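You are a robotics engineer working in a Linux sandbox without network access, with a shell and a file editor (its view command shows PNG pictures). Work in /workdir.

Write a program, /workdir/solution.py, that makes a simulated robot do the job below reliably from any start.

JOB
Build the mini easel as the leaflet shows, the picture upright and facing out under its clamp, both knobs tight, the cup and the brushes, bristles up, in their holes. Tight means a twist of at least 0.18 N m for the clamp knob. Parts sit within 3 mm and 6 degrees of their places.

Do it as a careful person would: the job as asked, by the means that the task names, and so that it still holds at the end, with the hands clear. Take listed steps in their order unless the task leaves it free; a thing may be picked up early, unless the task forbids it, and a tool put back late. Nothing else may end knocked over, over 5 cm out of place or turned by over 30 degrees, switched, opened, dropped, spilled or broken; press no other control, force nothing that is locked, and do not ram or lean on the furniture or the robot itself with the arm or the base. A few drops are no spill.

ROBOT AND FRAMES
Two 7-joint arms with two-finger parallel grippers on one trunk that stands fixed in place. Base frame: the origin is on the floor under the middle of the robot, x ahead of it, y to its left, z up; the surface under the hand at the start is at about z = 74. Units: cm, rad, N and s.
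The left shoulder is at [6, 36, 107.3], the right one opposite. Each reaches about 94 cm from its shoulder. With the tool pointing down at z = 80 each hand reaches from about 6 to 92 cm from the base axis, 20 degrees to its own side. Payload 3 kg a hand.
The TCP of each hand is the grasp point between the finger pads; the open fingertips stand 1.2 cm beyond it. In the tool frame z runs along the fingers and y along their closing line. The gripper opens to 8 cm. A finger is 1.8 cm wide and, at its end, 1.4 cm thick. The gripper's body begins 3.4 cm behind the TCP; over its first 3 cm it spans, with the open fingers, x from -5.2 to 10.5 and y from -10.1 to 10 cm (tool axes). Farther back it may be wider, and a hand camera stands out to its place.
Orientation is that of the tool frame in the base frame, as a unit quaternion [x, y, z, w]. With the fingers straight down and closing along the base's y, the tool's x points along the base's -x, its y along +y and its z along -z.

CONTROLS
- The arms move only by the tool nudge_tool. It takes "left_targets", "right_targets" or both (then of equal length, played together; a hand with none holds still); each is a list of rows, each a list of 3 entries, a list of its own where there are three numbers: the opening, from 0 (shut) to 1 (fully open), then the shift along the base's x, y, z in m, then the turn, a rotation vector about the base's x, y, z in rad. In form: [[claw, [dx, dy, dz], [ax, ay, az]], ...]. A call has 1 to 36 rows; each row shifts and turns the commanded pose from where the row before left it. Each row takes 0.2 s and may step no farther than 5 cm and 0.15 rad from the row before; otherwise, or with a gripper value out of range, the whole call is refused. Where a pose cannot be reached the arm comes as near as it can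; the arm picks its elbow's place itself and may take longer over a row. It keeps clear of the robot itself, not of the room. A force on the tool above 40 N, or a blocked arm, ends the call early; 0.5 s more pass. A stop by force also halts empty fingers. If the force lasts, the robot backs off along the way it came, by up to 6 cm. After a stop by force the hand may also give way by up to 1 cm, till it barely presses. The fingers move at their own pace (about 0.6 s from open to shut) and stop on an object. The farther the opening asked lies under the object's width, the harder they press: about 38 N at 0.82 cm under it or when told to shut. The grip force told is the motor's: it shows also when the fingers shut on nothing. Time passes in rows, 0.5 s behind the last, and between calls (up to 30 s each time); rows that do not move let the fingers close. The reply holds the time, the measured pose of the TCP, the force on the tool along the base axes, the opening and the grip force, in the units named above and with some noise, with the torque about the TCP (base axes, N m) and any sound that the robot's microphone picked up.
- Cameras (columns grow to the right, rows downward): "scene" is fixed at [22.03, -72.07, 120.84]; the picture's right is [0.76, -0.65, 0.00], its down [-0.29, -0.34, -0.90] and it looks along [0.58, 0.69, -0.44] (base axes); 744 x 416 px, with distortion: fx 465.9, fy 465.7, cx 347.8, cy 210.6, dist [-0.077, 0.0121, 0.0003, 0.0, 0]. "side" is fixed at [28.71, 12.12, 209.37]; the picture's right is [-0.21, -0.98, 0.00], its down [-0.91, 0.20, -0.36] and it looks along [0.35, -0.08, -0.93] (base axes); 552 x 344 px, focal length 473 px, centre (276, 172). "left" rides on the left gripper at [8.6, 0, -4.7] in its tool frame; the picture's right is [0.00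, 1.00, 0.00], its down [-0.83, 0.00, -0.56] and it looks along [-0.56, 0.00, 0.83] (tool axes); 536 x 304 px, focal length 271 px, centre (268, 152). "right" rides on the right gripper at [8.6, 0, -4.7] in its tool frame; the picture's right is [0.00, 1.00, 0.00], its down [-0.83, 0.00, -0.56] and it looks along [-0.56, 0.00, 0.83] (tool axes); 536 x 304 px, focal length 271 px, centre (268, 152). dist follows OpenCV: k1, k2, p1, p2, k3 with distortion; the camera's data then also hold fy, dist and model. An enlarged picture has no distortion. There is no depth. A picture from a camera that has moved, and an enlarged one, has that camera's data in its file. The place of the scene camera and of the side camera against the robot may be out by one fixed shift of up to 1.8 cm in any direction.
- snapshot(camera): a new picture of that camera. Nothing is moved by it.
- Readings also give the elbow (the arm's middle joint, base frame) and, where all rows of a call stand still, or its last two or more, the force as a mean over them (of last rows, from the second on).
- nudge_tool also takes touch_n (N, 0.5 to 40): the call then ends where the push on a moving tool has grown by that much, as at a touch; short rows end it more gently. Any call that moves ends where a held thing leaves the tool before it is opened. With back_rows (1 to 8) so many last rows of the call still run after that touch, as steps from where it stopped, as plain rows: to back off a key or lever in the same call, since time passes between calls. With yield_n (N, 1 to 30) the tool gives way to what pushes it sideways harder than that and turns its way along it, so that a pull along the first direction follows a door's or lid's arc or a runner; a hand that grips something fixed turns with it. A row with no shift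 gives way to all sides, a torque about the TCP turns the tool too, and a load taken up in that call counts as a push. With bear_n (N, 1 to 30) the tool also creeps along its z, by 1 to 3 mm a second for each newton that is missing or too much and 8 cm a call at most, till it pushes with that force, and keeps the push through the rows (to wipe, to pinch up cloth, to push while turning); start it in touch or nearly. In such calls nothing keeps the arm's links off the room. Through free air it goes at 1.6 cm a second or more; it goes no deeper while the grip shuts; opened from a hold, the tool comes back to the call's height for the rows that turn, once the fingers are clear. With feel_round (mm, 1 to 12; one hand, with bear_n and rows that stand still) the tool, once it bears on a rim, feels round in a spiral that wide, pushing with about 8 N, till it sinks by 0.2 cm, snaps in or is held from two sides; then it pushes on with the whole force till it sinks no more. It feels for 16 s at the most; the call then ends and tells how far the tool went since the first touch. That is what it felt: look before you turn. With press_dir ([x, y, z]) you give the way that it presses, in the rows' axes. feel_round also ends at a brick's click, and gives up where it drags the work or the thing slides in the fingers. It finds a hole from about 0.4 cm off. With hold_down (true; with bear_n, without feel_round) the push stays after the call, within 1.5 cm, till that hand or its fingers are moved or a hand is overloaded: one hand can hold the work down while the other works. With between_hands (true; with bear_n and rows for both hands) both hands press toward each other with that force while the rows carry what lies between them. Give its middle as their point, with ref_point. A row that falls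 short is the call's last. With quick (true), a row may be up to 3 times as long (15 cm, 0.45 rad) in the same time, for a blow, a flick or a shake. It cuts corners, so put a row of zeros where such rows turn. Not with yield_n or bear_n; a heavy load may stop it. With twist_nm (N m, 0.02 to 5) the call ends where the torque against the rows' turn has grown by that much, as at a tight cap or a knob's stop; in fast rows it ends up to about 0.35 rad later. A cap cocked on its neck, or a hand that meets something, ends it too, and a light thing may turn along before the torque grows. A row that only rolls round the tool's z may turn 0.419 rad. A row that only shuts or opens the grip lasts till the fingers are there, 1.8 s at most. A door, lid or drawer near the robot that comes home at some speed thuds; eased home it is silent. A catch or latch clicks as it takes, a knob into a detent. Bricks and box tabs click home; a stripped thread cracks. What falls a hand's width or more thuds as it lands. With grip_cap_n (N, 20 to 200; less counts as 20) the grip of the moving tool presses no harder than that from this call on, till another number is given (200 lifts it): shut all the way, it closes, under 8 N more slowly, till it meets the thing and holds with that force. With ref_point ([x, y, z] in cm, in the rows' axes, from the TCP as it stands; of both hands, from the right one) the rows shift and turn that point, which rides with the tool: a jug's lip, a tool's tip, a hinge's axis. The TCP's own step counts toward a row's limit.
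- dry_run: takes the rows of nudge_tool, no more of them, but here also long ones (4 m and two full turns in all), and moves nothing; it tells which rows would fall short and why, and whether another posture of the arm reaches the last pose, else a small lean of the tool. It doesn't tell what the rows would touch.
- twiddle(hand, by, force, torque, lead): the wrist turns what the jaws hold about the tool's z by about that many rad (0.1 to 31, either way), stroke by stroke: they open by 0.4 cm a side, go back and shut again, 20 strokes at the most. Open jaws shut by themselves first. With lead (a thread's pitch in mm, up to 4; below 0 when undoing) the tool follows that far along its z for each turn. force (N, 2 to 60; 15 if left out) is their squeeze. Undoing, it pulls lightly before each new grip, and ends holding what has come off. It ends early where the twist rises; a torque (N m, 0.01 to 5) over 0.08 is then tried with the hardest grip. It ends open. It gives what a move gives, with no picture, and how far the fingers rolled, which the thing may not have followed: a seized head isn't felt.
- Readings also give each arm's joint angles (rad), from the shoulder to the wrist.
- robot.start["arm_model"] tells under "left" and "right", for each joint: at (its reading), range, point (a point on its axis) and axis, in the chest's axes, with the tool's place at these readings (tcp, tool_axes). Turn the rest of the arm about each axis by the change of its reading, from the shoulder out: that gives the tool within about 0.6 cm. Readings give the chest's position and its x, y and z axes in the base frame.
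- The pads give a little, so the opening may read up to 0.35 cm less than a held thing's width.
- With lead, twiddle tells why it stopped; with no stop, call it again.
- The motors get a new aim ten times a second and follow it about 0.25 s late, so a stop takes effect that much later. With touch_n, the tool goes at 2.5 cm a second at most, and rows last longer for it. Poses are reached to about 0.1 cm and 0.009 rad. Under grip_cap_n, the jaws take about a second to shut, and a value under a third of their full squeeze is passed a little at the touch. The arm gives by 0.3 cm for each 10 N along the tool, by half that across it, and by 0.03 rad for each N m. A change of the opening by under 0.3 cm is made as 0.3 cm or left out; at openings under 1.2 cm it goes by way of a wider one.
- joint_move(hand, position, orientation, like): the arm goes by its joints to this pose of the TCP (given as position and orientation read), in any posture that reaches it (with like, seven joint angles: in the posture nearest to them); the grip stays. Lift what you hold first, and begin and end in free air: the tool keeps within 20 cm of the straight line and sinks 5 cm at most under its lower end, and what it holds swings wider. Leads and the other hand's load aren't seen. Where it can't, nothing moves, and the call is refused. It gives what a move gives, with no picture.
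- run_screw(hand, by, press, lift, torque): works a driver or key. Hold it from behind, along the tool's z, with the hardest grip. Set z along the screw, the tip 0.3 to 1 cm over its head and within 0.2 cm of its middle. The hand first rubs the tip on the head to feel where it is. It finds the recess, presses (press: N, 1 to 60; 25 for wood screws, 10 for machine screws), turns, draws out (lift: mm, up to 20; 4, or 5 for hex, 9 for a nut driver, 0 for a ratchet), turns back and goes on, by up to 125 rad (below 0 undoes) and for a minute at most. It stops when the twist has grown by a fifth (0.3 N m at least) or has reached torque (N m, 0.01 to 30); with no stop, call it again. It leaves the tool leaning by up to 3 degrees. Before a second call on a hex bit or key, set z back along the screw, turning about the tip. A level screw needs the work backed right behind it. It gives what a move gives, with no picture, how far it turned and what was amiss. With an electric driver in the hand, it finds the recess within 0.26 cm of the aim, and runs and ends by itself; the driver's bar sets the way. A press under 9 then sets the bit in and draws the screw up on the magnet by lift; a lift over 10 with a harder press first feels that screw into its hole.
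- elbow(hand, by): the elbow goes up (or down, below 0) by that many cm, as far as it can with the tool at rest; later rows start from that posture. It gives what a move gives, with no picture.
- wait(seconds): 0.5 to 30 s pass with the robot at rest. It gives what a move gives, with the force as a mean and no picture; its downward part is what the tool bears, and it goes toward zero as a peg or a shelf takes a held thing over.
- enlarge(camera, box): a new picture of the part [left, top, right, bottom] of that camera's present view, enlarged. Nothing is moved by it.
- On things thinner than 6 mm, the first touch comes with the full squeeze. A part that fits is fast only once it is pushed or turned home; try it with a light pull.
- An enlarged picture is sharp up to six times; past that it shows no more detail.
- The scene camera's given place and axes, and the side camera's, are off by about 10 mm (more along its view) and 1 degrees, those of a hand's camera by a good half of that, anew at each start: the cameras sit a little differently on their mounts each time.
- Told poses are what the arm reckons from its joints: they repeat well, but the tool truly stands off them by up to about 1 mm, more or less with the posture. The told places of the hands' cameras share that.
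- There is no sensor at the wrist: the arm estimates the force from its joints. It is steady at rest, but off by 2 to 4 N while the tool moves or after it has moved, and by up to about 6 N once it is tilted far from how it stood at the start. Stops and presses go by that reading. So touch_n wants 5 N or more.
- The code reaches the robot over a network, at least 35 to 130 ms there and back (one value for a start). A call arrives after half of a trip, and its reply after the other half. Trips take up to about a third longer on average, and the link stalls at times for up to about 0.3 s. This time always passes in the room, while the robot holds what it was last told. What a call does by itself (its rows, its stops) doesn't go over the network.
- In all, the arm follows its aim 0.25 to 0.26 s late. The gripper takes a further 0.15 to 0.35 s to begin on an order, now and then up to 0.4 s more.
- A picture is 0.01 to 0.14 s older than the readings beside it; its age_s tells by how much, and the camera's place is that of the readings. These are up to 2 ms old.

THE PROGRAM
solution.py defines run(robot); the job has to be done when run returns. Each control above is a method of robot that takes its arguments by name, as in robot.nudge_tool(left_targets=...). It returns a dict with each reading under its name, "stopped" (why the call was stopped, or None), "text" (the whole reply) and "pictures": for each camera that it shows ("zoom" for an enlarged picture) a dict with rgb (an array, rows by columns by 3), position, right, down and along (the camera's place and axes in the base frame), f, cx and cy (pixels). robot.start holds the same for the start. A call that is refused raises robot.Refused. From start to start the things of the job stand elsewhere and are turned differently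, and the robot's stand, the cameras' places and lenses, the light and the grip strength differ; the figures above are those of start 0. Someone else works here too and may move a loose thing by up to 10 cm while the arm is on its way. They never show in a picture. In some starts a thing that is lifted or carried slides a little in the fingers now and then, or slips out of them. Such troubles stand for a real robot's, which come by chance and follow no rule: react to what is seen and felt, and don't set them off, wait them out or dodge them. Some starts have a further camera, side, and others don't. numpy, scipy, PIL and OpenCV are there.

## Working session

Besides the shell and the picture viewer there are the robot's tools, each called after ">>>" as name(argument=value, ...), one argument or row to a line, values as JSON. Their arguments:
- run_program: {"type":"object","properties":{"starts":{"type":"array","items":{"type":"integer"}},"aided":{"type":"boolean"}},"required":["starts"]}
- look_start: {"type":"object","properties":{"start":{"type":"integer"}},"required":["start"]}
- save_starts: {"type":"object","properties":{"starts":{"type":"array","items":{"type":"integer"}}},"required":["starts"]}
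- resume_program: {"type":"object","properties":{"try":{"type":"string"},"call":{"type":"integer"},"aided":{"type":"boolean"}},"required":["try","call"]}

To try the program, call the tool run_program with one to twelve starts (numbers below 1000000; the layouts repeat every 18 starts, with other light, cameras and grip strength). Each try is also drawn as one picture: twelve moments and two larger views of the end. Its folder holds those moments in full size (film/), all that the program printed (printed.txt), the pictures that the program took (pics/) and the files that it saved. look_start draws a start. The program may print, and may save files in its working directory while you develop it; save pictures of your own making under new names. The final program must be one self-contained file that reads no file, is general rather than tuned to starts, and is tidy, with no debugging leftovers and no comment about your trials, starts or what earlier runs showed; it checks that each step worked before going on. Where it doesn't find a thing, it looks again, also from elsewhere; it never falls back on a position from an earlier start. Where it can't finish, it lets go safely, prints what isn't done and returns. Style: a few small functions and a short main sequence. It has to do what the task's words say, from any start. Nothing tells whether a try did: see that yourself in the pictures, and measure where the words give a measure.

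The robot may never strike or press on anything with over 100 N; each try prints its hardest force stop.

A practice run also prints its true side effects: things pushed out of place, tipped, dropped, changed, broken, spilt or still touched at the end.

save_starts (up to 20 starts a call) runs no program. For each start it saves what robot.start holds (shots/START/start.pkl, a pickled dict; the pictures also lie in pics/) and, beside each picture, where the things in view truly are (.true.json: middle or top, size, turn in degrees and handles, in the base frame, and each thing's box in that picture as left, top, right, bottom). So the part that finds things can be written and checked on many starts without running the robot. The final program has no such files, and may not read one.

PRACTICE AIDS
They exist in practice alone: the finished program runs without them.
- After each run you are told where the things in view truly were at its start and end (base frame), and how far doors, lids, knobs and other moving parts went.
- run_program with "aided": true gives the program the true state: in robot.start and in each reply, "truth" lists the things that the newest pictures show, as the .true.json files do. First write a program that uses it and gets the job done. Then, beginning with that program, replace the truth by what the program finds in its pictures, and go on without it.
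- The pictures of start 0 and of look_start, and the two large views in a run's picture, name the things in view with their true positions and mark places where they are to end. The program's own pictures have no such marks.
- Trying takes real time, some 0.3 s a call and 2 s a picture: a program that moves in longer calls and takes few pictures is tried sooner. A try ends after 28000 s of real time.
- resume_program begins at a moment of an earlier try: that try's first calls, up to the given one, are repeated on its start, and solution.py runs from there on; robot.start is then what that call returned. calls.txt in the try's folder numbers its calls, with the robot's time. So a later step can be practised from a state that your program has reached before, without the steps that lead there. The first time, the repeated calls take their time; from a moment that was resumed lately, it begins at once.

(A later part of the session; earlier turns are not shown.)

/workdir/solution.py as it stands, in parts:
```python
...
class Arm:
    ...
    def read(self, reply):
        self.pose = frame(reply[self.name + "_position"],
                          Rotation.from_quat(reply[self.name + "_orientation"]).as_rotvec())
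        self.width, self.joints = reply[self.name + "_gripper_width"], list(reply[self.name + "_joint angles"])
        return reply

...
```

```bash
cd /workdir && cat src/5_plan.py
```

```text
# ---------------------------------------------------------------- planning

Hold = namedtuple("Hold", "point symmetry leans entry caught release")
# point: the TCP's place in the part; symmetry: how many ways round it fits; leans: of the tool, to seat it;
# entry, caught and release: the heights over its seat where it goes in, is surely guided and is let go.
HOLDS = dict(
    base=Hold(BLOCK @ shift(z=-1.5), 1, (0,), 0, 0, 0),
    post=Hold(shift(z=19.55), 4, (0, 0.25), 3.6, 2.8, 0),
    spacer=Hold(shift(z=1.45), 4, (0,), 19.1, 16.0, 14.7),
    ledge=Hold(shift(z=1.35), 1, (0,), 16.9, 13.6, 12.0),
    canvas=Hold(shift(z=8.2), 1, (0,), 0.8, 0.4, 0),
    clamp=Hold(shift(z=1.45), 1, (0,), 4.8, 1.6, 0),
    rail=Hold(shift(z=1.35), 2, (0,), 2.0, 1.1, 0),
    knob=Hold(shift(z=1.5), 10, (0,), 0.8, 1.1, 0.7),
    cup=Hold(shift(z=4.0), 12, (0, 0.3), 1.95, 1.2, 0),
    brush=Hold(shift(z=10.5), 12, (0, 0.3), 1.95, 1.2, 0))
LIFT = 6.0                                          # frees any part and clears the low ones
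SITES = list(product(range(46, 63, 4), (-14, -8, -4, 0, 4, 8, 14)))
HANDY = 45, 0                                       # the place that both hands reach best
SLACK = 1.1                                         # by how much the jaws open wider than the part
Plan = namedtuple("Plan", "merit arm grasp width start goal")


def usable(kind, candidates):
    """Numbers those of the tool poses and costs at which the part fits the hand, and adds its width between the pads."""
    shape, found = SHAPES[kind], []
    jaws = np.array(list(product((-0.9, 0, 0.9), np.arange(-4, 4, 0.05), (-2, -1, 0, 0.5, 1.1))))
    for grasp, cost in candidates:
        across = jaws[shape.holds(apply(grasp, jaws)), 1]
        low, high = across.min(initial=0), across.max(initial=0)
        room = min(box_distance(apply(inv(grasp), shape.skin), box) for box in HAND)
        if abs(low + high) < 0.5 and 0.7 < high - low < 5.6 and room > 0.15:
            found.append((grasp, cost, high - low + 0.05))
    return dict(enumerate(found))


@cache
def grasps(kind, aside=False):
    """Tool poses in an upright part's frame. There are more for only moving it on the table."""
    hold = HOLDS[kind]
    points = [hold.point] + [shift(0, -6, TRAY - 0.55)] * (kind == "base")
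    leans = (0, 0.3, -0.3, 0.55, -0.55, 0.8) if aside else hold.leans
    slides = (0, -4, 4) if aside and kind in ("base", "ledge", "clamp", "rail") else (0,)
    if kind == "canvas":
        slides = both(1.2)                          # off its middle, the hand fits between the posts
    return usable(kind, ((point @ tool_at((slide, 0, 0.3 * (lean not in hold.leans)), flip, lean),
                          0.5 * abs(lean) + 0.06 * abs(slide) + 0.3 * (point is not hold.point))
                         for point, flip, lean, slide in product(points, (0, pi)[:1 + hold.symmetry % 2], leans, slides)))


@cache
def grasps_all_round(kind):
    """The like for a part that has fallen over: by its sides or by its top and bottom, and from any direction.

    A long part is also taken off its middle, and a small one askew, since the jaws turn it straight.
    """
    shape, found = SHAPES[kind], []
    half = np.ptp(shape.bounds, axis=1) / 2
    sides = [(0, 0), (pi / 2, 0), (pi / 2, pi), (0, pi)][:3 + HOLDS[kind].symmetry % 2]
    variants = [(share, 0) if half.max() > 5 else (0, share) for share in (0, 0.45, -0.45, 0.8, -0.8)]
    for (roll, flip), lean, (share, skew), short in product(sides, np.arange(40) * pi / 20, variants, (0.8, 1.3)):
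        slide = share * half * (half == half.max())
        tool = frame(shape.middle + slide, (roll, 0, 0)) @ tool_at((0, 0, 0), flip, lean)
        depth = ((half + np.sign(tool[:3, 2]) * slide) / (abs(tool[:3, 2]) + 1e-9)).min()
        found.append((tool @ frame((0, 0, -max(short, depth - 1.8)), (0, 0, skew)),
                      0.04 * norm(slide) + 0.2 * (short - 0.8 + roll) + 0.5 * abs(skew) ** 0.3))
    return usable(kind, found)


def grasps_aside(part):
    return grasps_all_round(part.kind) if part.fallen else grasps(part.kind, True)


def twins(part):
    """The turns that leave a part looking the same."""
    turns = frame(turn=np.outer(np.linspace(0, 2 * pi, HOLDS[part.kind].symmetry, endpoint=False), (0, 0, 1)))
    return np.concatenate([turns, turns @ frame(2 * part.shape.middle, (pi, 0, 0))]) if part.kind in ("spacer", "rail") else turns


def grips(bench, part, pose, around, choice):
    """For each arm and grasp that can serve a pose: how well, and at which of the poses that look alike."""
    found, poses = {}, pose @ twins(part)
    for arm, (number, (grasp, cost, width)) in product(bench.arms, choice.items()):
        tools = poses @ grasp
        handy = (tools[:, 2, 2] < -0.55) & (abs(tools[:, 2, 1]) < 0.45)
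        if not handy.any():
            continue
        tools = tools[handy]
        stages = np.concatenate([tools, tools @ shift(z=-4), tools @ shift(z=-9), shift(z=7) @ tools])
        _, _, twist, ease = arm.skeleton(stages)
        merit = np.minimum(ease, 1).reshape(4, -1).min(0)
        if merit.max() > 0.1:
            room = arm.room(stages, around, width + SLACK).reshape(4, -1).min(0)
            merit = np.minimum(merit, np.interp(room, (0.2, 0.7, 2.5), (0, 0.6, 1))) - 0.2 * (1 + tools[:, 2, 2])
            best = np.argmax(merit - 0.04 * abs(twist[:len(tools)]) - abs(tools[:, 2, 1]) * part.fallen)
            if merit[best] > 0.1:
                found[arm, number] = Plan(merit[best] * (1 - cost), arm, grasp, width, *[poses[handy][best]] * 2)
    return found


def best_plan(starts, goals):
    """The best way to carry a part in one grip, or None."""
    pairs = [(starts[key], goals[key]) for key in starts if key in goals]
    plans = [a._replace(merit=2 / (1 / a.merit + 1 / b.merit), goal=b.goal) for a, b in pairs]
    return max(plans, key=lambda plan: plan.merit, default=None)


class Seating:
    """The ways to seat a part on a base at some site, among the things that are there at its turn."""

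    def __init__(self, bench, part, site):
        turn, hold = bench.job.index(part), HOLDS[part.kind]
        self.bench, self.part, self.easel = bench, part, [Part(p.kind, site @ p.seat) for p in bench.job[:turn]]
        self.around = self.easel + bench.job[turn + 1:] + bench.fixtures
        self.choice = grasps(part.kind, part is bench.base)
        self.goals = grips(bench, part, site @ part.seat @ shift(z=hold.release), self.around, self.choice)
        self.merit = max((goal.merit for goal in self.goals.values()), default=-20)

    def plan(self, pose):
        if self.easel and self.easel[0].distance(apply(pose, self.part.shape.skin)) < 1.5:
            return None
        return best_plan(grips(self.bench, self.part, pose, self.around, self.choice), self.goals)


def bare_under(bench, points):
    """The least distance of these points from the table's edge and from unknown things."""
    cells = np.clip(((points[:, :2] - GRID[0, 0]) / CELL).astype(int), 0, np.subtract(bench.bare.shape, 1))
    return bench.bare[cells[:, 0], cells[:, 1]].min()


def choose_site(bench):
    """A pose for the base, facing the robot, that both hands reach well and that needs few parts moved."""
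    loose = [part for part in bench.job[1:] if part.holder is None]
    movable = [part for part in loose if grips(bench, part, part.pose, bench.others(*loose), grasps_aside(part))] + [bench.base]

    def cost(site):
        skin = apply(site, bench.base.shape.skin)
        if bare_under(bench, skin) < 1 or min(thing.distance(skin) for thing in bench.fixtures) < 4:
            return np.inf
        total = 0.02 * gap(site, bench.base.pose)[0]
        for part in bench.job:
            seating = Seating(bench, part, site)
            plan = seating.plan(part.pose)
            total += 0.7 / plan.merit if plan else 3 - seating.merit if part in movable else 20
        return total

    return min((frame((x, y, bench.table), (0, 0, -pi / 2)) for x, y in SITES), key=cost)


def leeway(bench, part, pose, around):
    """How far a part at some pose would be from the table's edge and from all other things."""
    skin = apply(pose, part.shape.skin[::2])
    return min(bare_under(bench, skin) + 0.5, *(thing.distance(skin) for thing in around))


def free_spots(bench, part, around):
    """Upright poses for a part on the bare table, the near and roomy ones first."""
    spots, near = [], HANDY if part.fallen else part.pose[:2, 3]
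    for x, y, yaw in product(range(30, 80, 4), range(-52, 53, 4), np.arange(0, 2 * pi / HOLDS[part.kind].symmetry, pi / 4)):
        spot = frame((x, y, bench.table), (0, 0, yaw))
        if (clear := leeway(bench, part, spot, around)) > 2.5:
            spots.append((0.1 * norm(spot[:2, 3] - near) - min(clear, 10) + bench.dice.random(), spot))
    return [spot for _, spot in sorted(spots, key=lambda entry: entry[0])[:300]]


def rests(bench, part, spots, around):
    """Low poses for a fallen part at some of these spots, the most upright first: askew, it drops onto the nearer face."""
    spots, poses = [spot @ turned(z=bench.dice.uniform(-pi, pi)) for spot in islice(spots, 16)], []
    for angle in (0, 0.4, pi / 2, pi / 2 + 0.4, pi):
        skin = apply(turned(y=angle), part.shape.skin)
        if np.ptp(skin[:, 2]) < 6.2:
            poses += [spot @ frame(-np.r_[skin.mean(0)[:2], skin[:, 2].min()], (0, angle, 0)) for spot in spots]
    return [pose for pose in poses if leeway(bench, part, pose, around) > 2]


def side_trip(bench, part, site):
    """A plan to set a part down at a free spot from where it can go straight to its seat, or None."""
    starts = grips(bench, part, part.pose, bench.others(part), grasps_aside(part))
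    seating, choice = Seating(bench, part, site), {number: grasps_aside(part)[number] for _, number in starts}
    around = bench.others(part) + seating.easel
    spots = (spot for spot in (free_spots(bench, part, around) if starts else ())
             if (onward := seating.plan(spot)) and onward.merit > 0.9 * seating.merit)
    for spot in rests(bench, part, spots, around) if part.fallen else spots:
        plan = best_plan(starts, grips(bench, part, spot, around, choice))
        if plan and plan.merit > (0.4 if part.fallen else 0.7) * best_plan(starts, starts).merit:
            return plan
    return None


def sharing(part, held, grasp, width, arm):
    """How well an arm's hand can see and grip a part that the other hand holds: over 0 will do, 1 is comfortable."""
    skin = apply(inv(grasp) @ held, SHAPES["hand"].skin)
    room = min(box_distance(skin, box) for box in HAND + finger_boxes(width + SLACK))
    seen = room > 0.7 and arm.sees(grasp @ shift(z=-9), part.shape.skin[::3], [(SHAPES["hand"], held)])
    return min((room - 0.7) / 1.5, seen / 0.8)


def hand_over(bench, part):
    """Plans for one hand to pick up a fallen part and hold it out, and for the other to take it from there; or None."""
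    count, dice, around, options = 4000, bench.dice, bench.others(part), []
    meetings = (frame(dice.uniform((36, -14, bench.table + 22), (58, 14, bench.table + 40), (count, 3)),
                      Rotation.random(count, dice).as_rotvec()) @ frame(-part.shape.middle))

    def ease(arm, grasp):
        tools = meetings @ grasp
        _, wrist, _, reach = arm.skeleton(tools)
        return np.min([reach, (arm.side * wrist[:, 1] - 6) / 10, (0.3 - tools[:, 2, 2]) / 0.8], axis=0)

    takers = [(goal, twin, np.minimum(*(ease(goal.arm, twin @ goal.grasp @ shift(z=-back)) for back in (0, 9))))
              for goal in Seating(bench, part, bench.base.pose).goals.values() for twin in twins(part)]
    for start in grips(bench, part, part.pose, around, grasps_aside(part)).values():
        held = inv(part.pose) @ start.start @ start.grasp
        giving = ease(start.arm, held)
        for goal, twin, taking in takers:
            if goal.arm is not start.arm and (fit_in := sharing(part, held, twin @ goal.grasp, goal.width, goal.arm)) > 0:
                for best in np.argsort(-(merits := np.minimum(giving, taking)))[:5]:
                    options.append((min(merits[best], 1) * fit_in * start.merit * goal.merit, meetings[best], held, start, goal, twin))
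    for merit, meeting, held, start, goal, twin in sorted(options, key=lambda option: -option[0]):
        taker = meeting @ twin @ goal.grasp
        rooms = *start.arm.room([meeting @ held], around, 3), *goal.arm.room([taker, taker @ shift(z=-9)], around, 3)
        if merit > 0.03 and min(rooms) > BERTH:
            return start._replace(goal=meeting @ held @ inv(start.grasp)), goal._replace(start=meeting @ twin)
    return None


def blocker(bench, part):
    """The loose neighbour that keeps the hand from a part, if there is one."""
    loose = [other for other in bench.job[1:] if other.holder is None and other is not part]
    ways = grips(bench, part, part.pose, bench.others(part, *loose), grasps(part.kind))
    plan = best_plan(ways, ways)
    rooms = {other: plan.arm.room([plan.start @ plan.grasp], [other], plan.width + SLACK)[0] for other in loose if plan}
    return min((other for other in rooms if rooms[other] < 0.5), key=rooms.get, default=None)


def next_move(bench, part, site):
    """What to set aside, and how, so that a part can go to its seat: a neighbour in the way, or the part itself."""
    for mover in (blocker(bench, part), part):
        if mover and mover.holder is None and (plan := side_trip(bench, mover, site)):
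            return mover, plan
    return None


def buried(part, pose, around):
    """The share of a part at some pose that would lie inside these things."""
    core = apply(pose, part.shape.core)
    return np.mean(np.any([thing.shape.holds(apply(inv(thing.pose), core)) for thing in around], axis=0))


def pushes(bench, part):
    """Steps along which a part could slide freely, those that end on open table near the robot first."""
    around, away, found = bench.others(part), part.middle[:2] - HANDY, []
    for step in np.vstack([polygon(16, length, heading(bench.base.pose)) for length in (4, 8, 13)]):
        poses = [shift(*share * step) @ part.pose for share in np.linspace(0, 1, 7)]
        safe = bare_under(bench, part.skin + (*step, 0)) > 4 and norm(away + step) < max(norm(away) + 1, 35)
        if safe and np.ptp([buried(part, pose, around) for pose in poses]) < 0.02:
            gain = min(leeway(bench, part, poses[-1], around), 5) - 0.1 * norm(away + step)
            found.append((gain + bench.dice.random(), np.r_[step, 0]))
    return [step for _, step in sorted(found, key=lambda entry: -entry[0])]


def stroke(bench, part):
    """An arm, and the tool poses between which its shut fingertips push or draw a part to a better place; or None."""
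    dice, count = bench.dice, 250
    for step in pushes(bench, part):
        way = unit(step)
        before, behind = (part.shape.holds(apply(inv(part.pose), part.skin + side * way - (0, 0, 0.2))) for side in both(0.5))
        facing = 1e-6 + (behind & ~before)
        spots = dice.choice(part.skin, count, p=facing / facing.sum())
        starts = np.maximum(spots - 2.3 * way + (0, 0, 0.5), (0, -np.inf, bench.table + 1.6))
        tools = np.array([tool_at(start, dice.uniform(-pi, pi), dice.uniform(-0.4, 0.8)) for start in starts])
        stages = [(tools @ shift(z=-back), bench.parts) for back in (0, 6)]
        stages += [(frame(share * step + way) @ tools, bench.others(part)) for share in (0.3, 0.6, 1)]
        rooms = np.array([np.min([arm.room(poses, around, 0) for poses, around in stages], axis=0) for arm in bench.arms])
        merits = np.minimum(rooms, 1) - 0.05 * abs(np.cross(spots - part.middle, way)[:, 2]) - 9 * (rooms < 0.3)
        side, best = np.unravel_index(merits.argmax(), merits.shape)
        if merits.max() > -1:
            return bench.arms[side], tools[best], frame(step + way) @ tools[best]
    return None
```

```bash
cd /workdir && cat src/6_measure.py
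```

```text
# ---------------------------------------------------------------- measuring

WOBBLE = (0.02, 0.02, 0.03, 0.02, 0.02, 0.02)       # freedom of a post in its socket
RATTLE = (0.3, 0.3, 0.03, 0.015, 0.015, 0.05)       # and of a part in the rack or the stand
CREEP = (0.2, 0.2, 0.15, 0, 0, 0.012)               # and of the base between two looks
LOOSE = (0.4, 0.4, 0.4, 0.05, 0.05, 0.05)           # and of a part that has fallen or is held out
GIVE = (0.2, 0.1, 0.15, 0.004, 0.015, 0.006)        # and of one between the pads
SWAY = (0.2, 0.2, 0.04, 0.005, 0.004, 0.03)         # and of the rail on the loose posts
ASPECTS = ((21, 0, 0), (36, 0, -0.45), (36, 1.5, 0), (22, 1.5, -0.45), (30, 2.0, 0), (30, -0.7, -0.2), (22, 0.7, 0),
           (34, 0, 0), (30, 1.5, -0.45), (32, 0.7, -0.2), (32, -0.7, 0.25), (32, 0.9, 0.3), (32, 0, 0.3))


def measure(arm, part, views, play=FLAT, reach=0.6, pivot=None, need=0.5, rivals=()):
    """Fits a part to the views, from where it is thought to be and from the rival poses; more widely if need be."""
    around, fits = outlines(arm.bench.others(part) + [arm.partner.hand]), []
    for scope in (1, 2.5):
        fits += [fit(part.shape, pose, views, np.multiply(play, scope), reach * scope, pivot, around)
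                 for pose in (part.pose, *rivals)]
        pose, match = max(fits, key=lambda entry: (entry[1] - 0.3).sum() + 2 * (entry is fits[0]))
        if match.mean() > 0.7:
            break
    if match.sum() < need * (len(match) + 10):
        raise Trouble(f"the {part.kind} is not where it was expected")
    part.put(pose, part.holder)


def lengthwise(part):
    """A long part's poses slid along it: its long edges match at each of them."""
    return [part.pose @ shift(x) for x in (-2.1, -1.4, -0.7, 0.7, 1.4, 2.1) if np.ptp(part.shape.bounds[0]) > 10]


def vantages(arm, point, aspects):
    """For these distances, yaws and leans, the tool poses that look at a point and have room."""
    tools = np.array([arm.vantage(point, *aspect) for aspect in aspects])
    return tools[(arm.room(tools, arm.bench.parts, arm.width) > 2) & (arm.skeleton(tools).ease > 0.3)]


def tour(arm, point):
    return vantages(arm, point, [(far, arm.bearing(point) / 2 - arm.side * yaw, lean) for far, yaw, lean in ASPECTS])[:6]


def views_around(arm, points):
    arm.bench.use(arm)
    views = []
    for tool in tour(arm, points.mean(0)):
        with suppress(Trouble):
            arm.travel(tool)
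            views.append(arm.look(points, 2.5))
    return views


def calibrate(arm, parts):
    """Finds how the camera sits on its hand by looking from several sides at the handiest of these parts."""
    part = max(parts, key=lambda part: len(tour(arm, part.middle)) + 1.5 * arm.bench.dice.random())
    views = views_around(arm, part.skin)
    pose, mount, around = part.pose, arm.mount, outlines(arm.bench.others(part))
    for reach in (3.5, 1.2, 0.4):
        pose, match = fit(part.shape, pose, views, (1, 1, 0.1, 0, 0, 0.1), reach, None, around, calibrate=True)
    if match.mean() < 0.6 or len(views) < 2:
        arm.mount = mount
        raise Trouble(f"the views of the {part.kind} do not agree")
    part.put(shift(z=arm.bench.table - pose[2, 3]) @ pose)


def plainest(bench, part, pose):
    """Of the poses that look like this one, the one that is most nearly upright and level."""
    pose = min(pose @ twins(part), key=tilt)
    level = frame((*pose[:2, 3], bench.table), (0, 0, heading(pose)))
    if tilt(pose) < 0.3 and abs(apply(pose, part.shape.skin) - apply(level, part.shape.skin))[:, 2].max() < 0.3:
        return level
    if HOLDS[part.kind].symmetry > 4 and 0.3 < tilt(pose) < pi - 0.3:
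        return pose @ turned(z=np.arctan2(pose[2, 1], pose[2, 0]))
    return pose


def look_alikes(part, pose):
    """Poses that fill nearly the same room: turned over or end for end, and slid lengthwise."""
    size, middle = np.ptp(part.shape.bounds, axis=1), part.shape.middle
    slides = np.outer((0, -1, 1, -2, 2), size == size.max()) if size.max() > 10 else [(0, 0, 0)]
    turns = [face @ turned(z=turn) for face in FACES for turn in (0, pi) if norm(abs(face[:3, :3]) @ size - size) < 2.5]
    return distinct(part, [pose @ frame(middle + slide) @ turn @ frame(-middle) for slide in slides for turn in turns])


def identify(bench, part, guesses, views):
    """Puts a lost part at the pose near these guesses whose edges show best, if they show well enough.

    It cannot lie inside other things, though upright it may stand in or around those of another kind.
    """
    around, fits = outlines(bench.others(part)), []
    for _ in range(3):
        for guess in guesses:
            pose, match = fit(part.shape, guess, views, np.multiply(LOOSE, 3), 1.0, guess @ frame(part.shape.middle), around)
            solid = [other for other in bench.others(part) if other.kind == part.kind or tilt(pose) > 0.3]
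            fits.append((pose, match * (1 - 2 * buried(part, pose, solid))))
        pose, match = max(fits, key=lambda entry: (entry[1] - 0.3).sum())
        guesses = look_alikes(part, pose)
    if match.sum() > 0.52 * (len(match) + 0.1 * len(part.shape.edge) * len(views)):
        part.put(plainest(bench, part, right_way_round(part, pose, views)))


def inspect(bench, part, guesses):
    """Looks from close by at the place where a lost part may be."""
    middle = apply(guesses[0], part.shape.middle)
    arm = max(bench.arms, key=lambda arm: len(tour(arm, middle)) + bench.dice.random())
    identify(bench, part, guesses, views_around(arm, apply(guesses[0], part.shape.skin)))


def hunt(bench, part, views):
    """Seeks a lost part where it was, came from or belongs if its colour shows there, then in other likely places."""
    survey, ruled_out = Survey(bench, views), [NOWHERE[:3, 3]]
    for pose in (part.last, part.home[0], bench.base.pose @ part.seat):
        if part.offset is NOWHERE and survey.support(survey.evidence(part), apply(pose, part.shape.core)[None]).mean() > 0.25:
            inspect(bench, part, [pose])
    while part.offset is NOWHERE and len(ruled_out) < 4:
        guesses = survey.guesses(part, ruled_out)
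        inspect(bench, part, guesses)
        ruled_out.append(apply(guesses[0], part.shape.middle))


def standing_posts(bench):
    return sorted((post for post in bench.all("post") if post.holder is bench.base), key=lambda post: post.offset[0, 3])


def on_posts(part):
    return part.kind not in ("base", "post", "cup", "brush")


def bearers(bench, part):
    """What a part goes on, the base or one or two posts, each with the points of it that matter."""
    if not on_posts(part):
        return {bench.base: apply(bench.base.pose, bench.base.shape.edge[::12])}
    heights = (21.9, 22.2, POST_TIP) if part.kind == "knob" else (15, 17, 19, 21, 22, POST_TIP)
    return {post: apply(post.pose, [(0, 0, z) for z in heights])
            for post in standing_posts(bench) if abs(post.offset - part.seat)[0, 3] < 9}


def follow_rail(arm, reach):
    """Measures the rail and leans each post so that it goes through its hole."""
    rail = arm.bench.all("rail")[0]
    measure(arm, rail, [arm.look(rail.skin)], SWAY, reach)
    for post in standing_posts(arm.bench):
        x, y, z = min(apply(inv(post.pose) @ rail.pose, [(x, 0, 0) for x in POST_X]), key=norm)
        post.put(post.pose @ turned(-y / z, x / z) @ shift(z=z - POST_WOOD), post.holder)


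def sight(arm, part, reach):
    """Measures what a part goes on: the base, and how the posts lean in their sockets."""
    base = arm.bench.base
    with suppress(Trouble if on_posts(part) else ()):
        measure(arm, base, [arm.look(base.skin)], CREEP, reach, need=0.4)
    if part.kind == "knob":
        follow_rail(arm, reach)
        reach = 0.1
    for post, points in bearers(arm.bench, part).items():
        if post is not base:
            measure(arm, post, [arm.look(points)], WOBBLE, reach, post.pose @ shift(z=1.0), 0.25)


def seat_of(bench, part):
    """Where a part goes, on the base or along the posts as they stand."""
    if not on_posts(part):
        return bench.base.pose @ part.seat
    x, y, z = (inv(RISER) @ part.seat)[:3, 3]
    left, right = (apply(post.pose, [(0, 0, 0), (0, 0, POST_WOOD)]) for post in standing_posts(bench))
    foot, top = left + (right - left) * (x - POST_X[0]) / np.ptp(POST_X)
    up = unit(top - foot)
    back = unit(np.cross(up, right[1] - left[1]))
    return np.vstack([np.c_[np.cross(back, up), back, up, foot], (0, 0, 0, 1)]) @ shift(0, y, z)


def nearby(arm, tool, merit):
    """Of the poses with room around and above a tool pose, the one with the most merit."""
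    tools = np.array([shift(*step) @ tool for step in product(range(-12, 13, 4), range(-12, 13, 4), (0, 4, 8, 12))])
    roomy = arm.room(tools, arm.bench.others(arm.load), arm.width, arm.load) > 1.2
    return max([tool, *tools[roomy]], key=lambda near: merit(near) - 0.02 * gap(near, tool)[0])


def bearers_seen(arm, tool):
    """The least share that the camera would see, past the load, of any thing that the load goes on."""
    part = arm.load
    return min(arm.sees(tool, points, [(part.shape, tool @ part.offset)]) for points in bearers(arm.bench, part).values())


def clutter_behind(arm, tool):
    """The share of the load that the camera would see against other things than the bare table."""
    camera, bench = tool @ arm.mount, arm.bench
    rays = apply(tool @ arm.load.offset, arm.load.shape.skin[::3]) - camera[:3, 3]
    ground = camera[:3, 3] + rays * (bench.table - camera[2, 3]) / np.minimum(rays[:, 2:], -0.1)
    return hidden(ground, camera, outlines(bench.others(arm.load)), 0.8).mean()


def slid(part):
    """The poses to which a held part may have slid between the pads."""
    closing = part.holder.pose[:3, 1]
    down = unit(closing * closing[2] - (0, 0, 1))
    return [frame(drop * down) @ part.pose for drop in np.arange(0.6, 3.7, 0.6)]


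def grasp_of(arm):
    """Measures how the load sits between the pads, where it may have slid; gives the tool's pose in its frame."""
    part = arm.load
    arm.travel(nearby(arm, arm.aim, lambda tool: -2 * clutter_behind(arm, tool)))
    views = [arm.look(points, 0.8) for points in (part.skin, part.skin[part.shape.skin[:, 2] < 2])]
    measure(arm, part, views, GIVE, 0.4, arm.pose, 0.3, slid(part))
    return inv(part.offset)


def sits_as_measured(arm):
    """Whether the load has stayed in place between the pads, as far as a look against any background tells."""
    part, measured = arm.load, arm.load.offset
    with suppress(Trouble):
        measure(arm, part, [arm.look(part.skin, 0.8)], GIVE, 0.4, arm.pose, 0.3, slid(part))
        seen, part.offset = part.offset, measured
        return gap(seen, measured)[0] < 0.4
    return False


def off_seat(part, seat):
    """Whether a part is above a seat or, if it is the canvas that nothing guides sideways, beside it."""
    x, _, z = abs(inv(seat) @ part.pose)[:3, 3]
    return z > 0.35 or part.kind == "canvas" and x > 0.25


def seated(arm, part):
    """Looks at a part from the front, and if need be from other sides; tells whether it is in its seat."""
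    bench, placed = arm.bench, part.pose
    middle, front = part.skin.mean(0), heading(bench.base.pose) + pi / 2
    for tool in vantages(arm, middle, [(30, front + yaw, lean) for lean in (0.35, 0) for yaw in (0, 0.6, -0.6)])[:3]:
        arm.travel(tool)
        with suppress(Trouble):
            measure(arm, part, [arm.look(part.skin)], (0.2, 0.1, 0.3, 0.02, 0.03, 0.02), 0.5, rivals=lengthwise(part))
            if not off_seat(part, placed):
                return True
        part.put(placed, part.holder)
    return False
```

```bash
cd /workdir && cat src/7_job.py
```

```text
# ---------------------------------------------------------------- handling

PITCH, TWIST = 1.0, 0.3                             # of the knobs' thread in mm, and their tightening in N m


def check_on(arm, part):
    """Measures a part from just before the grip; it counts as lost if it is not there."""
    views, middle = [arm.look(part.skin)], part.pose @ frame(part.shape.middle)
    if part.holder is arm.partner:
        return measure(arm, part, views, LOOSE, pivot=middle, rivals=slid(part) + look_alikes(part, part.pose))
    try:
        if part.holder:
            return measure(arm, part, views, RATTLE, rivals=lengthwise(part))
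        if tilt(part.pose) > 0.01:
            return measure(arm, part, views, np.divide(LOOSE, 3), pivot=middle)
        height, reversal = part.pose[2, 3], [part.pose @ turned(z=pi)] * (TURNS.get(part.kind) == 2)
        measure(arm, part, views, (1, 1, 0.08, 0, 0, 0.3), rivals=lengthwise(part) + reversal)
        return part.put(shift(z=height - part.pose[2, 3]) @ part.pose)
    except Trouble:
        part.put(NOWHERE)
        raise


def take(part, plan):
    """Looks at a part from close by, grips it and lifts it free, or has the other hand let go of it."""
    arm, grasp, giver = plan.arm, plan.grasp, plan.arm.partner
    arm.bench.use(arm)
    part.put(plan.start, part.holder)
    arm.grip(plan.width + SLACK)
    arm.travel(part.pose @ grasp @ shift(z=-9))
    check_on(arm, part)
    if gap(part.pose, plan.start)[1] > 0.5:
        raise Trouble(f"the {part.kind} lies the other way round")
    tool = part.pose @ grasp
    arm.go(tool @ shift(z=-4))
    if arm.feel(tool, 12) and gap(arm.pose, tool)[0] > 0.5:
        raise Trouble(f"the fingers met something at the {part.kind}")
    arm.grip(0)
    if arm.empty or not -0.45 - 2 * part.fallen < arm.width - plan.width < 0.25:
        arm.grip(max(plan.width, arm.width) + SLACK)
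        raise Trouble(f"the fingers missed the {part.kind}")
    gripped = arm.pose @ shift(z=(inv(arm.pose) @ tool)[2, 3]) @ inv(grasp)
    if giver.load:
        let_go(giver, gripped, arm)
        giver.park()
    else:
        part.home = part.home if part.fallen else (part.pose, part.holder)
        part.put(gripped, arm)
        arm.go(shift(z=LIFT) @ arm.aim, step=1.0)


def let_go(arm, pose, holder=None):
    """Leaves the load at a pose and draws the hand back."""
    arm.load.put(pose, holder)
    arm.grip(arm.width + SLACK)
    arm.go(arm.aim @ shift(z=-7))


def move(part, plan):
    """Carries a part to another place on the table. Where it may tip there, it is sought afresh."""
    arm, spot, fallen = plan.arm, plan.goal, part.fallen
    take(part, plan)
    with suppress(Trouble if fallen else ()):
        grasp_of(arm)
    arm.travel(shift(z=LIFT) @ spot @ inv(part.offset))
    arm.bring(shift(z=-0.4) @ spot)
    if arm.empty or (part.pose - spot)[2, 3] > 0.45:
        raise Trouble(f"the {part.kind} did not come down on the table")
    let_go(arm, NOWHERE if fallen else spot)
    if fallen:
        survey(arm.bench)


def shove(bench, part):
    """Pushes a part that the hands cannot take as it lies, and seeks it afresh; tells whether there was a way to."""
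    if part.holder or not (found := stroke(bench, part)):
        return False
    arm, start, end = found
    bench.use(arm)
    arm.grip(0)
    arm.travel(start @ shift(z=-6))
    if not arm.feel(start):
        arm.feel(end, 15)
    part.put(frame((arm.pose - start)[:3, 3] * (1, 1, 0)) @ part.pose)
    part.put(NOWHERE)
    arm.go(arm.aim @ shift(z=-6))
    survey(bench)
    return True


def threaded(arm):
    """Turns the knob onto its stud; tells whether the thread took, in which case a pull is felt or lifts the rail."""
    rail, rolls = arm.bench.all("rail")[0], np.linspace(0.3, 1.5, 5)
    arm.play([arm.aim @ turned(z=roll) for roll in rolls], bear_n=5)
    arm.rest()
    follow_rail(arm, 0.3)
    down, knob, rail_down = arm.aim, arm.load.pose, rail.pose
    held_back = arm.feel(down @ shift(z=-1.0))
    arm.rest()
    lift = (arm.load.pose - knob)[2, 3]
    with suppress(Trouble):
        measure(arm, rail, [arm.look(rail.skin)], (0.1, 0.1, 0.2, 0.01, 0.03, 0.01), 0.4, knob, rivals=[rail_down @ shift(z=lift)])
    rise = (rail.pose @ inv(rail_down) @ knob - knob)[2, 3]
    rail.put(rail_down, rail.holder)
    if held_back or rise > 0.45 * lift:
        arm.feel(down @ shift(z=0.3))
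        return True
    arm.play([arm.aim @ turned(z=-roll) for roll in rolls])
    return False


def peck(arm, seat, entry, caught, release):
    """Lowers the load to where seat() tells; at a rim, tries a little to each side. Tells whether it went in."""
    part, end = arm.load, release - 0.5 * (release < 1)
    for aside in [(0, 0), *polygon(6, 0.13)]:
        goal = seat() @ shift(*aside)
        for height in (entry + 0.9, entry + 0.4, end):
            if arm.bring(goal @ shift(z=height)):
                break
        height = (inv(goal) @ part.pose)[2, 3]
        if release + 0.4 < height < caught:
            arm.bring(goal @ shift(z=end), 20)
        if arm.empty or height < caught and (part.kind != "knob" or threaded(arm)):
            return True
        arm.bring(goal @ shift(z=max(entry, height) + 0.9), 25)
    arm.bring(seat() @ shift(z=max(entry, height) + 2), 25)
    return False


def insert(arm, twin, wary):
    """One try at putting the load into its seat; tells whether it went deep enough to be let go."""
    bench, part = arm.bench, arm.load
    hold = HOLDS[part.kind]
    before = shift(0, -2.5 * (part.kind == "canvas"), hold.entry + 2) @ twin @ grasp_of(arm)
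    arm.travel(nearby(arm, seat_of(bench, part) @ before, lambda tool: 1.5 * bearers_seen(arm, tool)))
    sight(arm, part, 0.7)
    arm.travel(seat_of(bench, part) @ before)
    if wary and not sits_as_measured(arm):
        arm.go(shift(z=3) @ arm.aim)
        return False
    with suppress(Trouble):
        sight(arm, part, 0.2)
    return peck(arm, lambda: seat_of(bench, part), hold.entry, hold.caught, hold.release)


def tighten(arm):
    """Runs the knob in the fingers down its stud; tells whether the twist rose as asked at the end of the thread."""
    rolled = 0
    for _ in range(6):
        reply = arm.read(arm.robot.twiddle(hand=arm.name, by=31, torque=TWIST, lead=PITCH))
        arm.aim, rolled, stopped = arm.pose, rolled + reply["fingers rolled"], reply["stopped"] or ""
        if "nothing" in stopped or "torque" in stopped and rolled > 25:
            break
    return "torque" in stopped


def press_home(arm, ledge):
    """Pushes down a ledge that hangs askew on the posts, with the fingertips between them."""
    top, seat = (ledge.pose @ tool_at((0, LEDGE_HOLES, height), pi / 2, 0.75) for height in (17, 2.3))
    arm.grip(0)
    arm.travel(top)
    arm.feel(seat, 15)
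    arm.go(top)
    arm.grip(3)


def mount(part, plan):
    """Takes a part, leaves it in its seat and checks that it is there."""
    arm, bench = plan.arm, plan.arm.bench
    twin = inv(bench.base.pose @ part.seat @ shift(z=HOLDS[part.kind].release)) @ plan.goal
    take(part, plan)
    if not any(insert(arm, twin, attempt < 2) for attempt in range(4)):
        raise Trouble(f"the {part.kind} does not go in")
    fast = part.kind != "knob" or tighten(arm)
    let_go(arm, seat_of(bench, part) @ twin)
    for _ in range(3 if part.kind == "ledge" else 1):
        if fast and seated(arm, part):
            return part.put(part.pose, bench.base)
        if part.kind == "ledge":
            press_home(arm, part)
    part.put(NOWHERE)
    raise Trouble(f"the {part.kind} is not in its seat")


def make_way(bench, part, site, due=True):
    """Does what is needed before one hand can take a part straight to its seat; gives the plan for that, or None."""
    for _ in range(6):
        if plan := Seating(bench, part, site).plan(part.pose):
            return plan
        if due and part.fallen and part.kind not in ("spacer", "knob", "cup") and (plans := hand_over(bench, part)):
            take(part, giving := plans[0])
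            giving.arm.travel(giving.goal @ inv(part.offset))
            return plans[1]
        if detour := next_move(bench, part, site):
            move(*detour)
        elif not (due and shove(bench, part)):
            break
    return None


def put_back(arm):
    """Returns the load to where it stood or, failing that, lays it at a free spot or lowers it where it is."""
    bench, part = arm.bench, arm.load
    (home, holder), around = part.home, bench.others(part)
    spots = free_spots(bench, part, around)
    for spot in [home, *rests(bench, part, spots, around), *spots]:
        if plan := grips(bench, part, spot, around, {0: (inv(part.offset), 0, arm.width)}).get((arm, 0)):
            with suppress(Trouble):
                arm.travel(shift(z=LIFT + 2) @ plan.goal @ plan.grasp)
                if spot is not home or not holder:
                    break
                if peck(arm, lambda: plan.goal, 2.6, 1.6, 0):
                    return let_go(arm, plan.goal, holder)
    arm.feel(shift(z=bench.table - 0.4 - part.skin[:, 2].min()) @ arm.aim)
    return let_go(arm, NOWHERE)


def clear_hands(bench):
    """After a mishap: draws the hands back, empties and parks them."""
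    for arm in sorted(bench.arms, key=lambda arm: arm.load is not None):
        arm.rest()
        arm.aim = arm.pose
        if arm.load and arm.empty:
            arm.load.put(NOWHERE)
        arm.play(arm.path(arm.aim, [shift(z=4) @ arm.aim if arm.load else arm.aim @ shift(z=-4)], 1.0))
        if arm.load:
            put_back(arm)
        arm.park()


# ---------------------------------------------------------------- the job

def survey(bench):
    """Looks over the table, and again from elsewhere while things are missing. A part may be hidden till later."""
    views = []
    for stray in (0, 1, 1):
        views += bench.look_around(stray)
        bench.find_all(views)
        for part in bench.job * bench.begun:
            if part.offset is NOWHERE:
                hunt(bench, part, views)
        if not bench.missing:
            break
    for part in bench.missing:
        if not bench.begun or part not in bench.job[1:]:
            raise Trouble(f"the {part.kind} cannot be found")
    return views


def prepare(bench):
    """Finds the parts roughly, then how the cameras sit on the hands, and with that the parts anew."""
    for arm in bench.arms:
        arm.go(shift(z=bench.table + 38 - arm.pose[2, 3]) @ arm.pose)
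    bench.arms[1].park()
    views = survey(bench)
    for arm in bench.arms[::-1]:
        calibrate(arm, bench.all("base") + bench.all("ledge") + bench.all("rail"))
    for part in bench.parts:
        if part.holder is None:
            part.put(NOWHERE)
    bench.find_all(views)
    if bench.missing:
        raise Trouble(f"the {bench.missing[0].kind} cannot be found")
    canvas, = bench.all("canvas")
    canvas.put(right_way_round(canvas, canvas.pose, views), canvas.holder)
    for kind in ("spacer", "knob"):
        left, right = bench.all(kind)
        left.offset, right.offset = sorted((left.offset, right.offset), key=lambda pose: -pose[1, 3])
    bench.begun = True


def place_base(bench):
    """Stands the base where both hands can work on it, after moving what it would put out of reach."""
    site = choose_site(bench)
    for part in bench.job[1:]:
        if part.holder is None and part.offset is not NOWHERE:
            make_way(bench, part, site, due=False)
    if not (plan := make_way(bench, bench.base, site)):
        raise Trouble("no hand can bring the base into reach")
    move(bench.base, plan)


def recalibrate(bench):
    for arm in (bench.busy, bench.busy.partner):
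        calibrate(arm, [bench.base])


def install(bench, part):
    """Brings a part to its seat, unless it has dropped into that by itself."""
    seats = bench.base.pose @ part.seat @ twins(part)
    if any(np.less(gap(seat, part.pose), (0.6, 0.15)).all() and not off_seat(part, seat) for seat in seats):
        return part.put(part.pose, bench.base)
    if part.offset is NOWHERE:
        raise Trouble(f"the {part.kind} cannot be found")
    if not (plan := make_way(bench, part, bench.base.pose)):
        part.put(NOWHERE)
        raise Trouble(f"no hand can bring the {part.kind} to its place")
    return mount(part, plan)


def persist(step, bench, *things):
    """Does a step; after a mishap, clears the hands, looks at everything afresh and tries again."""
    for attempt in range(6):
        try:
            if attempt:
                clear_hands(bench)
            if attempt and bench.begun:
                survey(bench)
            return step(bench, *things)
        except (Trouble, bench.busy.robot.Refused) as trouble:
            reason = trouble
            print(f"Trying again: {reason}.")
    raise Trouble(reason)


def run(robot):
    bench = Bench(robot)
    try:
        for step in (prepare, place_base, recalibrate):
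            persist(step, bench)
        for part in bench.job[1:]:
            persist(install, bench, part)
    except Trouble as trouble:
        print(f"Stopped: {trouble}. Not in place:", ", ".join(p.kind for p in bench.job[1:] if p.holder is not bench.base))
        with suppress(Trouble):
            clear_hands(bench)
    with suppress(Trouble):
        bench.busy.park()
```

```bash
cd /workdir && cat src/[1-9]*.py > solution.py && cp solution.py final_v2.py && python3 -c "import ast,sys; ast.parse(open('solution.py').read()); print('ok')" && grep -n "open(\|pickle\|truth\|imwrite" solution.py
```

```text
ok
```

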